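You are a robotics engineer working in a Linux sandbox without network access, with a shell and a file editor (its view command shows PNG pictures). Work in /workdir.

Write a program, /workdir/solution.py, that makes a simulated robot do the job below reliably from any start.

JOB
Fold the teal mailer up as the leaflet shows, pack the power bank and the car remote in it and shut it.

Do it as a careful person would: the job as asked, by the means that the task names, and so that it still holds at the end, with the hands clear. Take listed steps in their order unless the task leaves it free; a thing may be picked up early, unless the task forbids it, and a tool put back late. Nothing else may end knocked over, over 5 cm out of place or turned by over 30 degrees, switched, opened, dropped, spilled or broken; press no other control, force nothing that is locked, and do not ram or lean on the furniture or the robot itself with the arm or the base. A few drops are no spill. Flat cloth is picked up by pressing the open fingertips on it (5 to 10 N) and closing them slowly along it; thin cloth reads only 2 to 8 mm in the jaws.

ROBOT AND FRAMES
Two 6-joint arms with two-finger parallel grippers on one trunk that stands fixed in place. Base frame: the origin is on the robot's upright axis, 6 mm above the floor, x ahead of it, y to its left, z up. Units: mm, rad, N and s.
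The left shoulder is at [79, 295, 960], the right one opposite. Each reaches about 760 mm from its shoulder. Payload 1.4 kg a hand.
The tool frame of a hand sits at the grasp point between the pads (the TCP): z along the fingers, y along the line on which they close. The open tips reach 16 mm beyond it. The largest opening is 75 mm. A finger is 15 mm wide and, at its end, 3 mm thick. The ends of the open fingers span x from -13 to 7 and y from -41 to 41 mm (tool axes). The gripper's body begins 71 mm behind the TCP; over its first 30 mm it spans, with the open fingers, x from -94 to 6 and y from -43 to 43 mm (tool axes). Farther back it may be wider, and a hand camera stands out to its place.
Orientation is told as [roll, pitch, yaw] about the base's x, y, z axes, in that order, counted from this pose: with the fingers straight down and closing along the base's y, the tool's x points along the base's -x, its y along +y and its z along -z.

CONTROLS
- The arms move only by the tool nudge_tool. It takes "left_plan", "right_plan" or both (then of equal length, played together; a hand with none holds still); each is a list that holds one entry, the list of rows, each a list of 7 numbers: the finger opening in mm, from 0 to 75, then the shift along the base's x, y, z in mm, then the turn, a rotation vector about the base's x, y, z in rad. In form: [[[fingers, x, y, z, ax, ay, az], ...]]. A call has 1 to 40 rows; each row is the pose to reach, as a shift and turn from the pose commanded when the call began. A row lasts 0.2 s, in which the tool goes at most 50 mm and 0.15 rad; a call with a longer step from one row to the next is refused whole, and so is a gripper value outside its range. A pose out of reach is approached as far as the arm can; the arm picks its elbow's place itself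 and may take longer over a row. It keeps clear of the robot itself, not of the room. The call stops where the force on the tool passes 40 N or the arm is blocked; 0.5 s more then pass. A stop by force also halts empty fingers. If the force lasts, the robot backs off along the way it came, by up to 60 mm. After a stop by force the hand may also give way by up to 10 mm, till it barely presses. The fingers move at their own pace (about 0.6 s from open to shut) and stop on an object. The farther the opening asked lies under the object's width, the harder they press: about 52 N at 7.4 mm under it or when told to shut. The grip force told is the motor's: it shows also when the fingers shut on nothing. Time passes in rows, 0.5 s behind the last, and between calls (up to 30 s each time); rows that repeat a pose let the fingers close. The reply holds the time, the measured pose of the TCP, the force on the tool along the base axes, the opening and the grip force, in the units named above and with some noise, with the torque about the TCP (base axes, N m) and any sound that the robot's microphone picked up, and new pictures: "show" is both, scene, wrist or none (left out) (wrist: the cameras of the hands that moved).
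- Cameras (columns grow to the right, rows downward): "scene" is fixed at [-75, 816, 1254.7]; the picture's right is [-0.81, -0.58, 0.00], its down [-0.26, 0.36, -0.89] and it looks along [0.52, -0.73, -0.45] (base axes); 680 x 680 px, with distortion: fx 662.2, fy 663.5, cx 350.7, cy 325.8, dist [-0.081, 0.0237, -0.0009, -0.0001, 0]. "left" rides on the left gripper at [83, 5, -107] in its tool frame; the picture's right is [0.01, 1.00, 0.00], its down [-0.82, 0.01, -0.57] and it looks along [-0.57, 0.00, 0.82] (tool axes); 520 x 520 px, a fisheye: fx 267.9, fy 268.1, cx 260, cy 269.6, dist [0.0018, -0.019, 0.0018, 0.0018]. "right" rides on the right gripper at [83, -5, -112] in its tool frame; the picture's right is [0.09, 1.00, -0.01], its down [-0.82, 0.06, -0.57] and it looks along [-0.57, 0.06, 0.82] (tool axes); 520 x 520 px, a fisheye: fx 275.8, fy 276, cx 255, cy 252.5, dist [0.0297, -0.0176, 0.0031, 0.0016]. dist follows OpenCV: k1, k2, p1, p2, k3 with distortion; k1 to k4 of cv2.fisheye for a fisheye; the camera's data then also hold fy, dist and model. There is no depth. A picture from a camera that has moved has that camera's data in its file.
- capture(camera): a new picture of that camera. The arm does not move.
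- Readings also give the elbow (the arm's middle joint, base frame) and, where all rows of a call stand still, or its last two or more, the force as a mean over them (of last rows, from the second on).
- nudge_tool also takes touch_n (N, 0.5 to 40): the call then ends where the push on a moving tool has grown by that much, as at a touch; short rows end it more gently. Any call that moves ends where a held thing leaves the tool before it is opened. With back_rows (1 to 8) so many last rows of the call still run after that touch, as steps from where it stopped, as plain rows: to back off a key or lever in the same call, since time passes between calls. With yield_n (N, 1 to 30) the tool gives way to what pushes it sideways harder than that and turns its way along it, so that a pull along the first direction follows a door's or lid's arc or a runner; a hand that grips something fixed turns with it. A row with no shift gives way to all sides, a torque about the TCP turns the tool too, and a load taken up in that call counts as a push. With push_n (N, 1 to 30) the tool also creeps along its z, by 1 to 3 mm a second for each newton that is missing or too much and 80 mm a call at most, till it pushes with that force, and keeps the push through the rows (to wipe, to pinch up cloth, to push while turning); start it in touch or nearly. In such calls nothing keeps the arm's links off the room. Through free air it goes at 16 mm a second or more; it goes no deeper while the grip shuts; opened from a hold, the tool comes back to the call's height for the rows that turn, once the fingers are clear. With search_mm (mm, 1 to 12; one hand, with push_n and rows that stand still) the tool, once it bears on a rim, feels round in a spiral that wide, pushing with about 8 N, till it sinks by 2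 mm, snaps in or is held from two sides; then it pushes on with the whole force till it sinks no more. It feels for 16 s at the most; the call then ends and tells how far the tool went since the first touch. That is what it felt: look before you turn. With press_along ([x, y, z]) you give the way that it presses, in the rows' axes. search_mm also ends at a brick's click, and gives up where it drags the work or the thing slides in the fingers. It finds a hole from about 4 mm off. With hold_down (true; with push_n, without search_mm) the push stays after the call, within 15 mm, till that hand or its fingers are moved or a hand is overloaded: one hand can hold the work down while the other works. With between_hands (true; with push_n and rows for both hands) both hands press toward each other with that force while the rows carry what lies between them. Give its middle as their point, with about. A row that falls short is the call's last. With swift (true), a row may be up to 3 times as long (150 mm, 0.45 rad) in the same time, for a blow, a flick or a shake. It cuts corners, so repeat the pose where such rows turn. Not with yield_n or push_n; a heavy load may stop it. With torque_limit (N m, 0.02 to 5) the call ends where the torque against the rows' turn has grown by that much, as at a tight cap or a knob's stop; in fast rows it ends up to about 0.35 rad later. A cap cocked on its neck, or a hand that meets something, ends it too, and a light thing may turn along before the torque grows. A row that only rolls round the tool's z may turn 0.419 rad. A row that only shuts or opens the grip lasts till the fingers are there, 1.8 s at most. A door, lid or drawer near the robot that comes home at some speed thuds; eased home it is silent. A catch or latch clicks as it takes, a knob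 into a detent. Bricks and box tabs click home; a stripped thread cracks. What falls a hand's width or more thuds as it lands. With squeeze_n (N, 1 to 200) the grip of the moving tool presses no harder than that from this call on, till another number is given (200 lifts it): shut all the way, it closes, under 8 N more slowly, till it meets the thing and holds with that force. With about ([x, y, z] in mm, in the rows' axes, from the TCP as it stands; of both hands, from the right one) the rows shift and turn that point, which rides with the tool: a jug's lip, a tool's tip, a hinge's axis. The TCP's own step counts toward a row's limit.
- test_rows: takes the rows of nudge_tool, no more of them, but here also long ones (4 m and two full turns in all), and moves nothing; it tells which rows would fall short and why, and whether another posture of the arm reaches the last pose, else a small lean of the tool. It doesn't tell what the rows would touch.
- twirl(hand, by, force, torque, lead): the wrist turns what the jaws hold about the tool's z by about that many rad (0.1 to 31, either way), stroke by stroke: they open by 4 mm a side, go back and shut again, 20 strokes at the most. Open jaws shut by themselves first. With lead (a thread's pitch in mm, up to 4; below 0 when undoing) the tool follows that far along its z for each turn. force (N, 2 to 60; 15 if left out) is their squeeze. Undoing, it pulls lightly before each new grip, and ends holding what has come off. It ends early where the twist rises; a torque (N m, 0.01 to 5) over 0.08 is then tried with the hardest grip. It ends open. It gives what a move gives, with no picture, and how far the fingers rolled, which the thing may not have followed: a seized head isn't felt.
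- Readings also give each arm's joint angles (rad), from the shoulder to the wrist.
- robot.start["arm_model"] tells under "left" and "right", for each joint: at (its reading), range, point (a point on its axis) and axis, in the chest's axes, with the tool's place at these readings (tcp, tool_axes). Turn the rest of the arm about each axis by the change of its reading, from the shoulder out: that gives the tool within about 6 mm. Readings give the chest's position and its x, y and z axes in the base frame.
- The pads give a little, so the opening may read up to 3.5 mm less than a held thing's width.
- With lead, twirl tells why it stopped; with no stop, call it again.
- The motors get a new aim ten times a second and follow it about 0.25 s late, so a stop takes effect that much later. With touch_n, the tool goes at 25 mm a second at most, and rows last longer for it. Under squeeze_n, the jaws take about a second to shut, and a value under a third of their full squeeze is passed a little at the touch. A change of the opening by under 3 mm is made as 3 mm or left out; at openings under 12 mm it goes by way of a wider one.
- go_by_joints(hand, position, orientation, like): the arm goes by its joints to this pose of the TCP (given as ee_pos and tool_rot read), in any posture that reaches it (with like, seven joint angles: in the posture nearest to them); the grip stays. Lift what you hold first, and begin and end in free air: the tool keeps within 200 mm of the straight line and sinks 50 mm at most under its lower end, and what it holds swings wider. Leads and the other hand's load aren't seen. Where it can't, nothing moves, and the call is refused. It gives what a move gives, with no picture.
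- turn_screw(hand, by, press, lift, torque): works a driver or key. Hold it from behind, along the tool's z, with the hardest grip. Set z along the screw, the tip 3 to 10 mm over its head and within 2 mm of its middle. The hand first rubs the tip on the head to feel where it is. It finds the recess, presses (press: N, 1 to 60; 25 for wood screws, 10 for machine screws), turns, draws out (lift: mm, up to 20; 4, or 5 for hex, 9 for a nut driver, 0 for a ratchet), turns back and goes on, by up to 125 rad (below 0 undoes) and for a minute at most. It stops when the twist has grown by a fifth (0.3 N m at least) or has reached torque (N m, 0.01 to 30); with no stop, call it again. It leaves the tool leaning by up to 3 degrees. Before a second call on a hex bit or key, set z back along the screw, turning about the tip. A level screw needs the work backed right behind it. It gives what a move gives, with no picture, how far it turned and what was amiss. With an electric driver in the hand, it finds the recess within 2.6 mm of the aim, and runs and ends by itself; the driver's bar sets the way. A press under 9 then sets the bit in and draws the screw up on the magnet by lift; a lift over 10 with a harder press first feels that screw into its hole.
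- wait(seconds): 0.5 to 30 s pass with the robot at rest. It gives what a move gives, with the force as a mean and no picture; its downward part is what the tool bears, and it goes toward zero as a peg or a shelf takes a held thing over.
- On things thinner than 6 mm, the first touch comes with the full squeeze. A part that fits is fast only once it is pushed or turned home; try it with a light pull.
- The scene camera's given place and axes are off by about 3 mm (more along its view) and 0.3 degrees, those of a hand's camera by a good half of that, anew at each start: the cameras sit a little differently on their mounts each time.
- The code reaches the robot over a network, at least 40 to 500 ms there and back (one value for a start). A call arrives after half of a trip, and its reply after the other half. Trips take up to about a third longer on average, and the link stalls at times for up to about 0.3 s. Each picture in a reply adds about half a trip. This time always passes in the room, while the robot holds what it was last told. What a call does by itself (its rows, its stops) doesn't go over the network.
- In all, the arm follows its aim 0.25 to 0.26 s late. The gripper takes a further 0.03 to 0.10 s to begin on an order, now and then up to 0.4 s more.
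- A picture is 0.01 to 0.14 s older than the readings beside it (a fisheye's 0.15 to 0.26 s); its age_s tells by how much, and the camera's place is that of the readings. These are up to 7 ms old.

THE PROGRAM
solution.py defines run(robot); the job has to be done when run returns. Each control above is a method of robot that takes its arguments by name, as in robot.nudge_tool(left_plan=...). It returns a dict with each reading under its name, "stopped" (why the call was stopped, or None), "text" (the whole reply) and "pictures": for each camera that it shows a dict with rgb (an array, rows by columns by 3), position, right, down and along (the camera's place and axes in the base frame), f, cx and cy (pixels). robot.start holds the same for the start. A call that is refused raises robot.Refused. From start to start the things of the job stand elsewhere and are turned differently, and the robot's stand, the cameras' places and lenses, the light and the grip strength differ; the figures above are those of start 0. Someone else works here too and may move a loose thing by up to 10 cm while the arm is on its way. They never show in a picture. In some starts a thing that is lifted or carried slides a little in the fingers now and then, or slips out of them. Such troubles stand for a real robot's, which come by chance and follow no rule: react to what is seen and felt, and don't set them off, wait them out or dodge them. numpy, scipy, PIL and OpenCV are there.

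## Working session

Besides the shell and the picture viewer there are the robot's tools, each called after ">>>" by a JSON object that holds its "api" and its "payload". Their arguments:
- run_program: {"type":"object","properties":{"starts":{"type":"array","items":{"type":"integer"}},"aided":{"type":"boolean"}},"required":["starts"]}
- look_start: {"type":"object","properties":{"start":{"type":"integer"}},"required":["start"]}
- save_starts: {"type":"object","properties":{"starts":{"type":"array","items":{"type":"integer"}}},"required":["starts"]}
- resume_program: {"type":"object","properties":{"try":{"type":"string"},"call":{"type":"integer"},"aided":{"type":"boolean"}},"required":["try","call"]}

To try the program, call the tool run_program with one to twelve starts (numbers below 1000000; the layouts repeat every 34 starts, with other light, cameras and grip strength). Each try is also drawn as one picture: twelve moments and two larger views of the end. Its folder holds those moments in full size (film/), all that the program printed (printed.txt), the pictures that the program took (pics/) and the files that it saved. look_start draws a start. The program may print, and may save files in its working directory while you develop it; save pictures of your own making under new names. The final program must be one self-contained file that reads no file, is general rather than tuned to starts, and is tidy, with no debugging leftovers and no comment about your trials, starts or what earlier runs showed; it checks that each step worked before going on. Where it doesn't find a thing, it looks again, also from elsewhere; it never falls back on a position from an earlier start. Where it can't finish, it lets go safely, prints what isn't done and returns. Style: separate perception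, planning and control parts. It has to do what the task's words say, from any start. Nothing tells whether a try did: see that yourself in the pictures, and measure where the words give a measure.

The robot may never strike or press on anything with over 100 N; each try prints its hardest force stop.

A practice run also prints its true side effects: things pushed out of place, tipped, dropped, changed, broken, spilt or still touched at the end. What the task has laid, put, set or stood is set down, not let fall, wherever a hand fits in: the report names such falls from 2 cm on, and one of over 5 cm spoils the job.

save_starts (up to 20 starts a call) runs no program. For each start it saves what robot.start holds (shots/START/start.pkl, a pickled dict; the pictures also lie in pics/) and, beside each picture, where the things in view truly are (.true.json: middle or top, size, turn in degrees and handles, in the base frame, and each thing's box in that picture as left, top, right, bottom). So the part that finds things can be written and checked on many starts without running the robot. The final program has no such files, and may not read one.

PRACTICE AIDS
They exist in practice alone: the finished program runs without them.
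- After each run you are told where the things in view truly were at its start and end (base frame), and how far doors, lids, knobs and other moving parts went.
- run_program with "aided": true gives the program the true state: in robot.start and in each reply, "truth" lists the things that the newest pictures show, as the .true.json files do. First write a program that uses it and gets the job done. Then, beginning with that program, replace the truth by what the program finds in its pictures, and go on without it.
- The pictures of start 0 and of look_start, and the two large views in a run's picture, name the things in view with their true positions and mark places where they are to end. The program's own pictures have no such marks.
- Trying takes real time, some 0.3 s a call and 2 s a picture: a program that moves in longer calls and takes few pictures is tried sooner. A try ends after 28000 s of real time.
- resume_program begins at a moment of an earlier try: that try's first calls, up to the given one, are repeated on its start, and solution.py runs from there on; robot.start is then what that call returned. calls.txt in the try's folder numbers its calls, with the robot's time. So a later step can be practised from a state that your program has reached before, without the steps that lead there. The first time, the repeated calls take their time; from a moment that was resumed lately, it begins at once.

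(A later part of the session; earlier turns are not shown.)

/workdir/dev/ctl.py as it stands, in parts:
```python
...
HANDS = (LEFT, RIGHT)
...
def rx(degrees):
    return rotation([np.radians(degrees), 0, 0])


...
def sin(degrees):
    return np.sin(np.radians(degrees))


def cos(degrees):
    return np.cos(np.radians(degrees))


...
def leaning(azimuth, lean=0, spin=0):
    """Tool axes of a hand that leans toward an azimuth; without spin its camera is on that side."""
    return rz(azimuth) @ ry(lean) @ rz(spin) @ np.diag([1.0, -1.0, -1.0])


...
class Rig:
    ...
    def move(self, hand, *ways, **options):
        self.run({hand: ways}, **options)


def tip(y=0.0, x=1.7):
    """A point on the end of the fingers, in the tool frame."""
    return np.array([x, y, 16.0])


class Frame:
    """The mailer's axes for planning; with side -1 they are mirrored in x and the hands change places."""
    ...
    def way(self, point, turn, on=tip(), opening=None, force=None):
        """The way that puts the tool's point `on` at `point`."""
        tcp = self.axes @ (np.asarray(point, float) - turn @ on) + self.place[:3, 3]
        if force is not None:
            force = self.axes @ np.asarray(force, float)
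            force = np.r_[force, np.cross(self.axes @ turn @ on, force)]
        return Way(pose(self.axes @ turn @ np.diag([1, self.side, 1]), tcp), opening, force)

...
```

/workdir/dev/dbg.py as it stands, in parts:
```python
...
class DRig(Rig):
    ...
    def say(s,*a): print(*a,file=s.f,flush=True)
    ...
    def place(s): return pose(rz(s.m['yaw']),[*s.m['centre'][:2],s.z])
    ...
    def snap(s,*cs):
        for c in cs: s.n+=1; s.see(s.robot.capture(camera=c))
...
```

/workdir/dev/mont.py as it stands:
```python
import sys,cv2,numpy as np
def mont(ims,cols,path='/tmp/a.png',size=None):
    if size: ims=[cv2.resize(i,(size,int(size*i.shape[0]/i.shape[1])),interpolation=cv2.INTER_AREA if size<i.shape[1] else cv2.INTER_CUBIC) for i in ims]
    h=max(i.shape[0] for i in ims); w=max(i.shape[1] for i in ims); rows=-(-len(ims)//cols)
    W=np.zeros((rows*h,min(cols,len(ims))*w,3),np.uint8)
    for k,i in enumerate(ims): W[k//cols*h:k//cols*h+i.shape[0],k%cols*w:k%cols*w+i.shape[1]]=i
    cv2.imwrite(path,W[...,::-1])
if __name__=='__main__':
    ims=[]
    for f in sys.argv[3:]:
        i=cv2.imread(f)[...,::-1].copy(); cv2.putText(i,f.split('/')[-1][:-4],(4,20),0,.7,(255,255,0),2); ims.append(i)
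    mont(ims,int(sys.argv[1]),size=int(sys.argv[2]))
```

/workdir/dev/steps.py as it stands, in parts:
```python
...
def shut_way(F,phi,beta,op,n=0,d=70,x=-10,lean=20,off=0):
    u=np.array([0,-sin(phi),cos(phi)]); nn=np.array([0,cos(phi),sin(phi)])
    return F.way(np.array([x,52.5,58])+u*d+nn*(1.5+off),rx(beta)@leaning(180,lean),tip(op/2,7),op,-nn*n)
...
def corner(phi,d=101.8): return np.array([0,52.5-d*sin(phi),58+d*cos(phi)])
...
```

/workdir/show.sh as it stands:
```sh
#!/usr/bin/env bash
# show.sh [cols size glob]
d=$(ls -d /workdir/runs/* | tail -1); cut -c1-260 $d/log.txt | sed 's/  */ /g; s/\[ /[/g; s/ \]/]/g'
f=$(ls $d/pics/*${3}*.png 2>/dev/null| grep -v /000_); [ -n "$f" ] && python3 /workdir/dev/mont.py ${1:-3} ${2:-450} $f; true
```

```bash
cd /workdir && bash show.sh 4 350
```

```text
206 phi52 r e[0 -6 -3] F[-1 0 0] o0/42 |420 -14 734 y-87 t0| riw=95 bw=91 rwt=84 row=90 l=54 rbe=90 fw=90 rlw=93 rfe=90 lbe=90 llw=92 tf=69 low=90 lfe=90 lwt=84 liw=95
208 pin l e[-3 -3 -5] F[-1 -3 2] o0/42 |420 -14 734 y-87 t0|
209 tuck l e[-6 -9 -7] F[0 0 0] o0/42 r e[-1 2 5] F[0 0 2] o0/42 |369 -22 734 y-97 t0| l=49
210 c50,80 l e[-9 -16 -10] F[0 1 1] o0/42 r e[0 4 4] F[0 -1 2] o0/41 |369 -22 734 y-97 t0| l=52
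211 c50,95 l e[-9 -19 -10] F[0 -1 0] o0/42 r e[2 8 5] F[-1 1 2] o0/42 |369 -22 734 y-97 t0|
212 c52,116 l e[-8 -24 -10] F[0 0 0] o0/41 r e[0 15 12] F[1 -1 1] o0/42 |369 -22 734 y-97 t0|
213 c58,116 l e[-9 -24 -10] F[0 0 0] o0/42 r e[-1 18 15] F[0 0 3] o0/42 |369 -22 734 y-97 t0| l=55
214 c68,114 l e[-10 -22 -9] F[1 2 1] o0/42 r e[-2 20 17] F[2 -2 2] o0/42 |369 -22 734 y-97 t0| l=61
216 boff l e[-9 -14 -9] F[0 -1 0] o0/42 r e[-3 4 4] F[-2 1 -2] o0/42 |299 -82 734 y-100 t0| l=53
217 phi80 l e[-14 -15 -12] F[-1 -1 0] o0/42 |299 -82 734 y-100 t0|
218 phi88 l e[-15 -14 -14] F[0 1 0] o0/42 |299 -82 734 y-100 t0|
219 phi91 l e[-18 -15 -16] F[-1 -2 0] o0/42 |299 -82 734 y-100 t0|
220 phi91 l e[-29 -23 -23] F[0 -1 0] o0/41 |299 -82 734 y-100 t0|
222 back90 l e[-6 -5 -7] F[-1 0 0] o0/42 |299 -82 734 y-100 t0|
223 back88 l e[0 -1 -2] F[0 -1 0] o0/42 |299 -82 734 y-100 t0|
224 back80 l e[0 0 -3] F[1 0 0] o0/42 |299 -82 734 y-100 t0|
225 back60 l e[1 0 -3] F[0 -1 -1] o0/41 |299 -82 734 y-100 t0|
227 end l e[-1 2 -2] F[0 0 -1] o0/42 |299 -82 734 y-100 t0|
{'riw': 95.4, 'bw': 91.3, 'rwt': 83.9, 'row': 89.5, 'l': 52.8, 'rbe': 89.5, 'fw': 89.5, 'rlw': 92.8, 'rfe': 89.5, 'lbe': 89.5, 'llw': 92.0, 'tf': 68.5, 'low': 89.5, 'lfe': 89.5, 'lwt': 84.1, 'liw': 95.1}
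```

```bash
cd /workdir && cat >> dev/steps.py <<'E'
def wedge_way(F,phi,t,n=None,a=None,op=None,s=35,x=0,off=0,rel=-10):
    """front fingertip on the tuck, rear one on the lid"""
    b=phi+t; e=np.array([0,-sin(b),cos(b)]); nn=np.array([0,cos(b),sin(b)])
    if op is None: op=(s*sin(t)-1.5*cos(t)+1.5)/cos(rel)
    if a is None: a=np.interp(phi,[0,20,60],[12,8,3])
    if n is None: n=330/(82*sin(phi+a)+20*cos(phi+a))
    return F.way(corner(phi)+[x,0,0]+e*s+nn*(1.5+off),rx(phi+rel)@leaning(180,np.interp(phi,[0,50],[50,25])),tip(-op/2,7),op,n*np.array([0,-sin(a),-cos(a)]))
E
cat > solution.py <<'E'
import sys; sys.path.insert(0,'/workdir/dev')
from dbg import *
from steps import *
def run(robot):
  g=DRig(robot); L,R=HANDS
  try:
    G=Frame(g.place()); W=lambda *a,**k:wedge_way(G,*a,**k)
    g.move(R,G.way([200,-30,90],leaning(-10,65),opening=0))
    g.move(L,W(0,65,0,op=50,off=25,x=-170,rel=0),W(0,65,0,op=50,off=20,rel=0),W(-2,68,0,op=50,rel=0),tag='over')
    for p,t,n,op in ((0,85,4,48),(2,105,6,42),(5,124,8,None)): g.move(L,W(p,t,n,0,op),speed=8,dwell=1,tag='t%d'%t)
    g.snap(R)
    for p in (15,28,42,55,68): g.move(L,W(p,124),speed=8,tag='p%d'%p)
    g.snap(R)
    if g.ang['tf']<106: return
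    g.move(L,shut_way(G,70,35,45,3,d=80,x=0),shut_way(G,74,0,70,3,d=80,x=0),speed=8,tag='open')
    for p,n in ((80,6),(88,7),(90,12),(90,22)): g.move(L,shut_way(G,p,0,70,n,d=80,x=0),speed=6,tag='phi%d'%p,dwell=2)
    for p in (90,85,75,60): g.move(L,shut_way(G,p,0,70,d=80,x=0),speed=6,tag='back%d'%p,dwell=2)
    g.snap(R)
  except Halted as e: g.say('HALT',e)
E
python dev/mock.py 61:202
```

```text
mock ok, 18 s [] ['10 p55 l e[ -6  -7 -', '11 p68 l e[ -4  -5 -']
```

>>> {"api": "resume_program", "payload": {"try": "061_start27", "call": 202, "aided": true}}

```text
start 27: the program ran to its end; ended at 487 s after 22 calls; force stops 0; side effects: none; picture: runs/065_start27/film.png
truly, at the start (base frame, mm): teal mailer middle [452.0, -17.0, 734.0], turned -91.0 degrees; power bank middle [521.0, 287.0, 740.0], turned -98.0 degrees; teal mailer inside top [456.0, -17.0, 735.0], turned -91.0 degrees; car remote middle [495.0, -349.0, 741.0], turned -1.0 degrees; teal mailer left front ear middle [373.0, 91.0, 734.0], turned to -0.0 degrees (shut 90.0, open 0.0); teal mailer front wall middle [371.0, -17.0, 734.0], turned to 0.0 degrees (shut 90.0, open 0.0); teal mailer left outer wall middle [453.0, 100.0, 734.0], turned to -0.0 degrees (shut 90.0, open 0.0); teal mailer left wall top middle [454.0, 132.0, 734.0], turned to 0.0 degrees (shut 90.0, open 0.0); teal mailer right front ear middle [371.0, -124.0, 734.0], turned to -0.0 degrees (shut 90.0, open 0.0); teal mailer left inner wall middle [454.0, 164.0, 734.0], turned to 0.0 degrees (shut 90.0, open 0.0); teal mailer right outer wall middle [451.0, -135.0, 734.0], turned to -0.0 degrees (shut 90.0, open 0.0); teal mailer right wall top middle [451.0, -167.0, 734.0], turned to 0.0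 degrees (shut 90.0, open 0.0); teal mailer right inner wall middle [450.0, -199.0, 734.0], turned to 0.0 degrees (shut 90.0, open 0.0); teal mailer left back ear middle [533.0, 90.0, 734.0], turned to 0.0 degrees (shut 90.0, open 0.0); teal mailer back wall middle [534.0, -18.0, 734.0], turned to -0.0 degrees (shut 90.0, open 0.0); teal mailer right back ear middle [531.0, -126.0, 734.0], turned to 0.0 degrees (shut 90.0, open 0.0)
truly, at the end (base frame, mm): teal mailer middle [409.0, -18.0, 734.0], turned -87.0 degrees; teal mailer lid middle [409.0, -18.0, 789.0], turned to 91.3 degrees (shut 90.0, open 0.0); teal mailer front wall middle [356.0, -21.0, 762.0], turned to 89.1 degrees (shut 90.0, open 0.0); teal mailer tuck flap middle [359.0, -21.0, 762.0], turned to 88.3 degrees (shut 90.0, open 0.0); teal mailer left wall top middle [404.0, 67.0, 792.0], turned to 84.1 degrees (shut 90.0, open 0.0); teal mailer right wall top middle [413.0, -103.0, 792.0], turned to 83.9 degrees (shut 90.0, open 0.0); teal mailer left lid wing middle [405.0, 58.0, 768.0], turned to 92.0 degrees (shut 90.0, open 0.0); teal mailer right lid wing middle [413.0, -94.0, 768.0], turned to 92.8 degrees (shut 90.0, open 0.0); teal mailer left front ear middle [374.0, 65.0, 762.0], turned to 89.4 degrees (shut 90.0, open 0.0); teal mailer left inner wall middle [404.0, 63.0, 764.0], turned to 95.1 degrees (shut 90.0, open 0.0); teal mailer right inner wall middle [413.0, -99.0, 764.0], turned to 95.4 degrees (shut 90.0, open 0.0); teal mailer back wall middle [460.0, -15.0, 763.0], turned to 91.3 degrees (shut 90.0, open 0.0); teal mailer left outer wall middle [404.0, 70.0, 763.0], turned to 89.5 degrees (shut 90.0, open 0.0); teal mailer right outer wall middle [413.0, -107.0, 763.0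], turned to 89.5 degrees (shut 90.0, open 0.0)
truly, parts that move: teal mailer left front ear turns from 90 (shut) to 0 (open) degrees: -0 at the start, -0 to 89.5 on the way, 89.4 at the end; teal mailer front wall turns from 90 (shut) to 0 (open) degrees: 0 at the start, 0 to 89.5 on the way, 89.1 at the end; teal mailer left outer wall turns from 90 (shut) to 0 (open) degrees: -0 at the start, -0 to 89.6 on the way, 89.5 at the end; teal mailer left wall top turns from 90 (shut) to 0 (open) degrees: 0 at the start, 0 to 84.1 on the way, 84.1 at the end; teal mailer right front ear turns from 90 (shut) to 0 (open) degrees: -0 at the start, -0 to 89.5 on the way, 89.5 at the end; teal mailer left inner wall turns from 90 (shut) to 0 (open) degrees: 0 at the start, 0 to 95.1 on the way, 95.1 at the end; teal mailer right outer wall turns from 90 (shut) to 0 (open) degrees: -0 at the start, -0 to 89.6 on the way, 89.5 at the end; teal mailer right wall top turns from 90 (shut) to 0 (open) degrees: 0 at the start, 0 to 83.9 on the way, 83.9 at the end
```

```bash
cd /workdir && bash show.sh 3 350
```

```text
204 over l e[2 0 1] F[1 0 2] o50/0 |420 -15 734 y-87 t0| riw=95 bw=91 rwt=84 row=90 l=-4 rbe=90 fw=89 rlw=93 rfe=90 lbe=90 llw=92 tf=69 low=90 lfe=90 lwt=84 liw=95
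205 t85 l e[-2 0 -4] F[-1 0 2] o47/1 |420 -15 734 y-87 t0| l=-1 tf=92
206 t105 l e[-7 -3 -8] F[-1 -2 2] o41/1 |420 -15 734 y-87 t0| tf=116
207 t124 l e[-7 -1 -7] F[1 2 4] o32/1 |420 -15 734 y-87 t0| l=2 tf=132
209 p15 l e[-7 -3 -8] F[2 5 1] o32/2 |419 -15 734 y-87 t0| l=14
210 p28 l e[-7 -2 -7] F[2 3 3] o32/2 |418 -15 734 y-87 t0| l=26
211 p42 l e[-6 -2 -5] F[-1 0 3] o32/2 |416 -16 734 y-87 t0| l=39
212 p55 l e[-5 -3 -5] F[-1 0 4] o32/3 |415 -16 734 y-87 t0| l=54
213 p68 l e[-5 -1 -6] F[-1 0 3] o32/3 |415 -17 734 y-87 t0| l=68
215 open l e[0 1 0] F[-3 -2 2] o70/0 |410 -19 734 y-87 t0| tf=104
216 phi80 l e[-1 -2 -2] F[0 0 2] o70/1 |409 -18 734 y-87 t0| l=78 tf=99
217 phi88 l e[-2 -1 -2] F[0 1 4] o70/0 |409 -18 734 y-87 t0| l=88 tf=92
218 phi90 l e[-3 -2 -3] F[1 1 8] o70/0 |409 -18 734 y-87 t0| l=91 tf=88
219 phi90 l e[-4 -5 -5] F[1 2 15] o70/0 |409 -18 734 y-87 t0|
220 back90 l e[0 1 0] F[0 0 0] o70/0 |409 -18 734 y-87 t0|
221 back85 l e[-1 1 -2] F[1 1 -1] o70/0 |409 -18 734 y-87 t0|
222 back75 l e[-2 0 -2] F[0 0 0] o70/0 |409 -18 734 y-87 t0|
223 back60 l e[-1 -1 -4] F[0 -1 -1] o70/0 |409 -18 734 y-87 t0|
```

```bash
cd /workdir && ls && ls dev && wc -l dev/*.py
```

```text
dev
geo.py
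pics
runs
shots
show.sh
solution.py
start0
summ.py
__pycache__
cal.pkl
cal0.py
cam.py
ctl.py
dbg.py
exp.py
exp52.py
exp60.py
flat.py
lib.py
mock.py
mont.py
see.py
steps.py
t1.py
t2.py
t3.py
t4.py
truecal.py
   13 dev/cal0.py
   31 dev/cam.py
  262 dev/ctl.py
   60 dev/dbg.py
   41 dev/exp.py
   22 dev/exp52.py
   27 dev/exp60.py
   48 dev/flat.py
   99 dev/lib.py
   43 dev/mock.py
   12 dev/mont.py
  248 dev/see.py
  197 dev/steps.py
   31 dev/t1.py
   42 dev/t2.py
   24 dev/t3.py
   26 dev/t4.py
   18 dev/truecal.py
 1244 total
```

```bash
cd /workdir && cat dev/ctl.py dev/dbg.py
```

```text
import re
from collections import namedtuple

import cv2
import numpy as np

LEFT, RIGHT = 'left', 'right'
HANDS = (LEFT, RIGHT)


# ---------------------------------------------------------------- geometry

def rotation(vector):
    return cv2.Rodrigues(np.asarray(vector, float))[0]


def rotvec(matrix):
    axis = np.array([matrix[2, 1] - matrix[1, 2], matrix[0, 2] - matrix[2, 0], matrix[1, 0] - matrix[0, 1]]) / 2
    sine, cosine = np.linalg.norm(axis), (np.trace(matrix) - 1) / 2
    if cosine < -0.99:
        return cv2.Rodrigues(np.ascontiguousarray(matrix))[0].ravel()
    return axis * (np.arctan2(sine, cosine) / sine if sine > 1e-9 else 1.0)


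def rx(degrees):
    return rotation([np.radians(degrees), 0, 0])


def ry(degrees):
    return rotation([0, np.radians(degrees), 0])


def rz(degrees):
    return rotation([0, 0, np.radians(degrees)])


def sin(degrees):
    return np.sin(np.radians(degrees))


def cos(degrees):
    return np.cos(np.radians(degrees))


def wrap(degrees, period=360):
    return (degrees + period / 2) % period - period / 2


def pose(turn=np.eye(3), place=(0, 0, 0)):
    matrix = np.eye(4)
    matrix[:3, :3], matrix[:3, 3] = turn, place
    return matrix


def inverse(matrix):
    return pose(matrix[:3, :3].T, -matrix[:3, :3].T @ matrix[:3, 3])


def apply(matrix, points):
    return np.asarray(points, float) @ matrix[:3, :3].T + matrix[:3, 3]


def difference(to, start):
    """Shift and rotation vector, in the common axes, that lead from one pose to another."""
    return np.r_[to[:3, 3] - start[:3, 3], rotvec(to[:3, :3] @ start[:3, :3].T)]


def displaced(start, step):
    return pose(rotation(step[3:]) @ start[:3, :3], start[:3, 3] + step[:3])


def leaning(azimuth, lean=0, spin=0):
    """Tool axes of a hand that leans toward an azimuth; without spin its camera is on that side."""
    return rz(azimuth) @ ry(lean) @ rz(spin) @ np.diag([1.0, -1.0, -1.0])


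# ---------------------------------------------------------------- control

class Halted(Exception):
    """A move could not be planned or did not run to its end."""


Way = namedtuple('Way', 'pose opening force', defaults=(None, None))


class Arm:
    """Kinematics of one arm, with the joint offsets that separate its true pose from the one it reads."""

    JOINTS = [0, 1, 3, 4, 5, 6]
    STIFFNESS = np.array([400, 400, 400, 14, 14, 10]) * 1e3

    def __init__(self, model, chest):
        self.zero = np.array(model['at'])[self.JOINTS]
        self.limits = np.array(model['range'])[self.JOINTS]
        self.points = np.array(model['point'])[self.JOINTS] + chest
        axes = np.array(model['axis'])[self.JOINTS]
        self.axes = axes / np.linalg.norm(axes, axis=1, keepdims=True)
        u, _, v = np.linalg.svd(np.array(model['tool_axes']).T)
        self.tool = pose(u @ v, np.array(model['tcp']) + chest)
        self.errors = np.zeros(15)

    def deviation(self, joints, errors=None):
        """True minus read joint angles: six offsets, and the sag of the three joints that carry the weight."""
        errors = self.errors if errors is None else errors
        upper, fore, hand = np.cumsum(joints[1:4])
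        levers = np.sin([upper, fore - 0.24, hand]) * [1, 0.8, 0.3 * np.sin(joints[4])]
        return errors[:6] + np.r_[0, errors[6:9] * np.cumsum(levers[::-1])[::-1] * [0.5, 1, 3], 0, 0]

    def mounting(self, errors=None):
        """The transform from the arm's nominal place to its true one."""
        shoulder = pose(place=self.points[0])
        return displaced(shoulder, (self.errors if errors is None else errors)[9:15]) @ inverse(shoulder)

    def forward(self, joints):
        """Tool pose and Jacobian."""
        link, points, axes = np.eye(4), [], []
        for point, axis, angle in zip(self.points, self.axes, joints - self.zero):
            points.append(apply(link, point))
            axes.append(link[:3, :3] @ axis)
            turn = rotation(axis * angle)
            link = link @ pose(turn, point - turn @ point)
        tool, axes = link @ self.tool, np.array(axes)
        return tool, np.vstack([np.cross(axes, tool[:3, 3] - points).T, axes.T])

    def solve(self, goal, joints):
        """Joint angles for a pose, or None."""
        weight = np.array([1, 1, 1, 200, 200, 200.0])
        for _ in range(50):
            tool, jacobian = self.forward(joints)
            error, jacobian = difference(goal, tool) * weight, jacobian * weight[:, None]
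            if np.linalg.norm(error) < 0.03:
                return joints
            step = np.linalg.solve(jacobian.T @ jacobian + 10 * np.eye(6), jacobian.T @ error)
            joints = np.clip(joints + step * min(1, 0.4 / np.abs(step).max()), *(self.limits + [-0.15, 0.15]).T)
        return None

    def true_pose(self, joints, errors=None):
        return self.mounting(errors) @ self.forward(joints + self.deviation(joints, errors))[0]

    def command(self, way, joints, margin=0.0):
        """The pose to order, and its joint angles, so that the tool truly stands there and exerts the force."""
        true = self.solve(inverse(self.mounting()) @ way.pose, joints + self.deviation(joints))
        if true is not None:
            joints = true - self.deviation(true - self.deviation(true))
            if way.force is not None:
                joints = joints + self.forward(true)[1].T @ way.force / self.STIFFNESS
            if (joints > self.limits[:, 0] + margin).all() and (joints < self.limits[:, 1] - margin).all():
                return self.forward(joints)[0], joints
        raise Halted('out of reach: %s %s' % (way.pose[:3, 3].round(), joints.round(2)))


class Rig:
    """Moves the hands along ways given as true poses in the base frame."""

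    def __init__(self, robot, model=None):
        self.robot, self.reply = robot, robot.start
        chest = np.array([0, 0, round(robot.start['chest position'][2])])
        self.arms = {hand: Arm((model or robot.start['arm_model'])[hand], chest) for hand in HANDS}
        self.ordered = {hand: self.read_pose(hand) for hand in HANDS}
        self.jaws = {hand: min(75.0, self.opening(hand)) for hand in HANDS}

    def read_pose(self, hand):
        roll, pitch, yaw = np.degrees(self.reply[hand + '_tool_rot'])
        return pose(rz(yaw) @ ry(pitch) @ rx(roll) @ leaning(180), self.reply[hand + '_ee_pos'])

    def joints(self, hand):
        """The joint angles, refined by the tool's pose, which reads more steadily."""
        rough = np.array(self.reply[hand + '_joint angles'])[Arm.JOINTS]
        exact = self.arms[hand].solve(self.read_pose(hand), rough)
        return rough if exact is None else exact

    def true_pose(self, hand):
        return self.arms[hand].true_pose(self.joints(hand))

    def opening(self, hand):
        return max(0.0, self.reply[hand + '_opening'])

    def reaches(self, hand, ways, margin=0.05):
        joints = np.array([0.5 if hand == LEFT else -0.5, 0.8, 1.3, 0.8, 1.57, 0])
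        try:
            for way in ways:
                joints = self.arms[hand].command(way, joints, margin)[1]
        except Halted:
            return False
        return True

    def rows(self, plans, speed, turn):
        """Poses and openings, row by row; the hands pass their n-th ways together."""
        rows = {hand: [(self.ordered[hand], self.jaws[hand])] for hand in plans}
        joints = {hand: self.joints(hand) for hand in plans}
        for index in range(max(map(len, plans.values()))):
            legs, count = {}, 1
            for hand, ways in plans.items():
                way, (start, opening) = ways[min(index, len(ways) - 1)], rows[hand][-1]
                goal, joints[hand] = self.arms[hand].command(way, joints[hand])
                step = difference(goal, start)
                legs[hand] = start, step, opening, 0 if way.opening is None else way.opening - opening
                count = max(count, np.linalg.norm(step[:3]) / speed, np.linalg.norm(step[3:]) / turn)
            for part in np.linspace(0, 1, int(np.ceil(count)) + 1)[1:]:
                for hand, (start, step, opening, wider) in legs.items():
                    rows[hand].append((displaced(start, step * part), np.clip(opening + wider * part, 0, 75)))
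        return {hand: rows[hand][1:] for hand in plans}

    def run(self, plans, speed=30, turn=0.12, dwell=0, carrying=False, **options):
        """Follow a list of ways for each hand, at `speed` mm and `turn` rad a row, then stand for `dwell` rows."""
        rows = {hand: some + some[-1:] * dwell for hand, some in self.rows(plans, speed, turn).items()}
        stops = 0
        while any(rows.values()):
            part = {hand: some[:40] for hand, some in rows.items()}
            orders = {hand + '_plan': [[[float(opening), *difference(goal, self.ordered[hand]).tolist()]
                                        for goal, opening in some]] for hand, some in part.items()}
            self.reply = self.robot.nudge_tool(**orders, **options)
            options = {}
            for hand, some in part.items():
                self.ordered[hand], self.jaws[hand] = some[-1]
            trouble = self.reply['stopped'] or next(
                (key + ' ' + str(told) for key, told in self.reply.items() if 'out of reach' in key), None)
            if not trouble:
                rows = {hand: some[40:] for hand, some in rows.items()}
                continue
            row = re.search(r'row (\d+)', trouble)
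            rows = {hand: rows.get(hand, [])[int(row[1]) - 1 if row else 40:] or [(self.ordered[hand], self.jaws[hand])]
                    for hand in HANDS}
            self.ordered = {hand: self.read_pose(hand) for hand in HANDS}
            stops += 1
            if 'left the tool' not in trouble or carrying or stops > 6:
                raise Halted(trouble)
            rows = {hand: self.rejoined(hand, some) for hand, some in rows.items()}
            rows = {hand: some + some[-1:] * (max(map(len, rows.values())) - len(some)) for hand, some in rows.items()}

    def rejoined(self, hand, rows):
        """The rows, led in from where the hand was stopped."""
        step = difference(rows[0][0], self.ordered[hand])
        return [(displaced(self.ordered[hand], step * part), rows[0][1]) for part in (1 / 3, 2 / 3)] + rows

    def move(self, hand, *ways, **options):
        self.run({hand: ways}, **options)


def tip(y=0.0, x=1.7):
    """A point on the end of the fingers, in the tool frame."""
    return np.array([x, y, 16.0])


class Frame:
    """The mailer's axes for planning; with side -1 they are mirrored in x and the hands change places."""

    def __init__(self, place, side=1):
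        self.place, self.side = place, side
        self.left, self.right = HANDS[::side]
        self.axes = place[:3, :3] @ np.diag([side, 1, 1])

    def way(self, point, turn, on=tip(), opening=None, force=None):
        """The way that puts the tool's point `on` at `point`."""
        tcp = self.axes @ (np.asarray(point, float) - turn @ on) + self.place[:3, 3]
        if force is not None:
            force = self.axes @ np.asarray(force, float)
            force = np.r_[force, np.cross(self.axes @ turn @ on, force)]
        return Way(pose(self.axes @ turn @ np.diag([1, self.side, 1]), tcp), opening, force)

    def locate(self, tool, on=tip()):
        return self.axes.T @ (apply(tool, on * [1, self.side, 1]) - self.place[:3, 3])
from see import *
import pickle, glob, os, cam
np.set_printoptions(suppress=True,linewidth=200)
def readlog(d):
    o=[]
    with open(d+'/log.pkl','rb') as f:
        while 1:
            try:o.append(pickle.load(f))
            except EOFError: return o
def short(k): return ''.join(w[0] for w in k.split())
class DRig(Rig):
    def __init__(s,robot):
        start=int(os.getcwd().split('start')[-1]); d,Tt=cam.load(start)
        super().__init__(robot,d['arm_model']); s.f=open('log.txt','w'); s.n=0; s.ang=__import__('collections').defaultdict(lambda:20) if 'mock' in os.getcwd() else {}; s.quiet=False
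        s.z=np.mean(Tt['teal mailer']['foot_top_z']); s.m=Tt['teal mailer']; s.start=start
        s.cal=pickle.load(open('/workdir/dev/cal.pkl','rb')).get(start)
        for h in HANDS if s.cal else (): s.arms[h].errors=s.cal[h][:15]
        if robot.start['time']>0:
            for f in sorted(glob.glob('/workdir/runs/*/state.pkl'))[::-1]:
                m=[e for e in pickle.load(open(f,'rb')) if np.abs((np.array(e[0])-s.key())*[[1],[1],[100],[100]]).max()<1]
                if m:
                    e=min(m,key=lambda e:np.abs(np.array(e[0])-s.key()).sum()+(abs(e[6]-robot.start['time']) if len(e)>6 else 0)); s.ordered,s.jaws,s.n=e[1:4]
                    if len(e)>4: s.m,s.ang=e[4:6]
                    break
            else: s.say('NO STATE')
        s.states=[]; nt=robot.nudge_tool
        class R:
            def nudge_tool(_,**k):
                s.n+=1; r=nt(**k)
                for l in r.get('text','').splitlines():
                    if l.strip() and not re.match(r'(left|right)(_| joints allow)|time|chest|truth',l): s.say('   >',s.n,l[:150])
                return r
            def __getattr__(_,k): return getattr(robot,k)
        s.robot=R(); s.see(s.reply)
    def key(s): return [s.reply[k] for k in ('left_ee_pos','right_ee_pos','left_tool_rot','right_tool_rot')]
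    def say(s,*a): print(*a,file=s.f,flush=True)
    def see(s,r):
        for t in r.get('truth',[]):
            if t['name']=='teal mailer': s.m=t
            if 'now' in t: s.ang[short(t['name'][12:])]=t['now']
    def place(s): return pose(rz(s.m['yaw']),[*s.m['centre'][:2],s.z])
    def view(s,h):
        s.n+=1; r=s.robot.capture(camera=h); s.see(r)
        return View(r['pictures'][h],h,s.read_pose(h),s.joints(h),s.opening(h))
    def sight(s,h,angles={},side=1):
        if 'mock' in os.getcwd(): return Frame(s.place(),side)
        v=s.view(h); e=s.cal[h]; c=s.true_pose(h)@v.mount@pose(rotation(e[18:]),e[15:18])
        try: m=locate_camera(v,inverse(s.place())@c,angles,(12,8,5,3,3,2),(4,4,1.5,.005,.005,.02))[0]
        except NotSeen as e: s.say('not seen',e); return Frame(s.place(),side)
        P=c@inverse(m); t=s.true_pose(h); s.say('  sight',h,(Frame(P).locate(t)-Frame(s.place()).locate(t)).round(1),np.degrees(difference(inverse(s.place())@P,np.eye(4))[3:]).round(1))
        return Frame(P,side)
    def snap(s,*cs):
        for c in cs: s.n+=1; s.see(s.robot.capture(camera=c))
    def run(s,plans,tag=None,**k):
        try: super().run(plans,**k)
        finally:
            s.see(s.reply); s.states.append((s.key(),dict(s.ordered),dict(s.jaws),s.n,s.m,dict(s.ang),s.reply['time'])); pickle.dump(s.states,open('state.pkl','wb'))
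            if tag:
                A=s.place()[:3,:3].T; r=s.reply; old=getattr(s,'old',{}); ch={k:v for k,v in s.ang.items() if abs(v-old.get(k,0))>1.5}; s.old={**old,**ch}
                s.say(s.n,tag,*['%s e%s F%s o%.0f/%.0f'%(h[0],(A@(apply(s.true_pose(h),tip())-apply(w[-1].pose,tip()))).round().astype(int),(A@r[h+'_force']).round().astype(int),r[h+'_opening'],r[h+'_grip_force']) for h,w in plans.items()],'|%d %d %d y%d t%d|'%(*s.m['centre'],s.m['yaw'],s.m['tilt']),*['%s=%.0f'%kv for kv in ch.items()])
```

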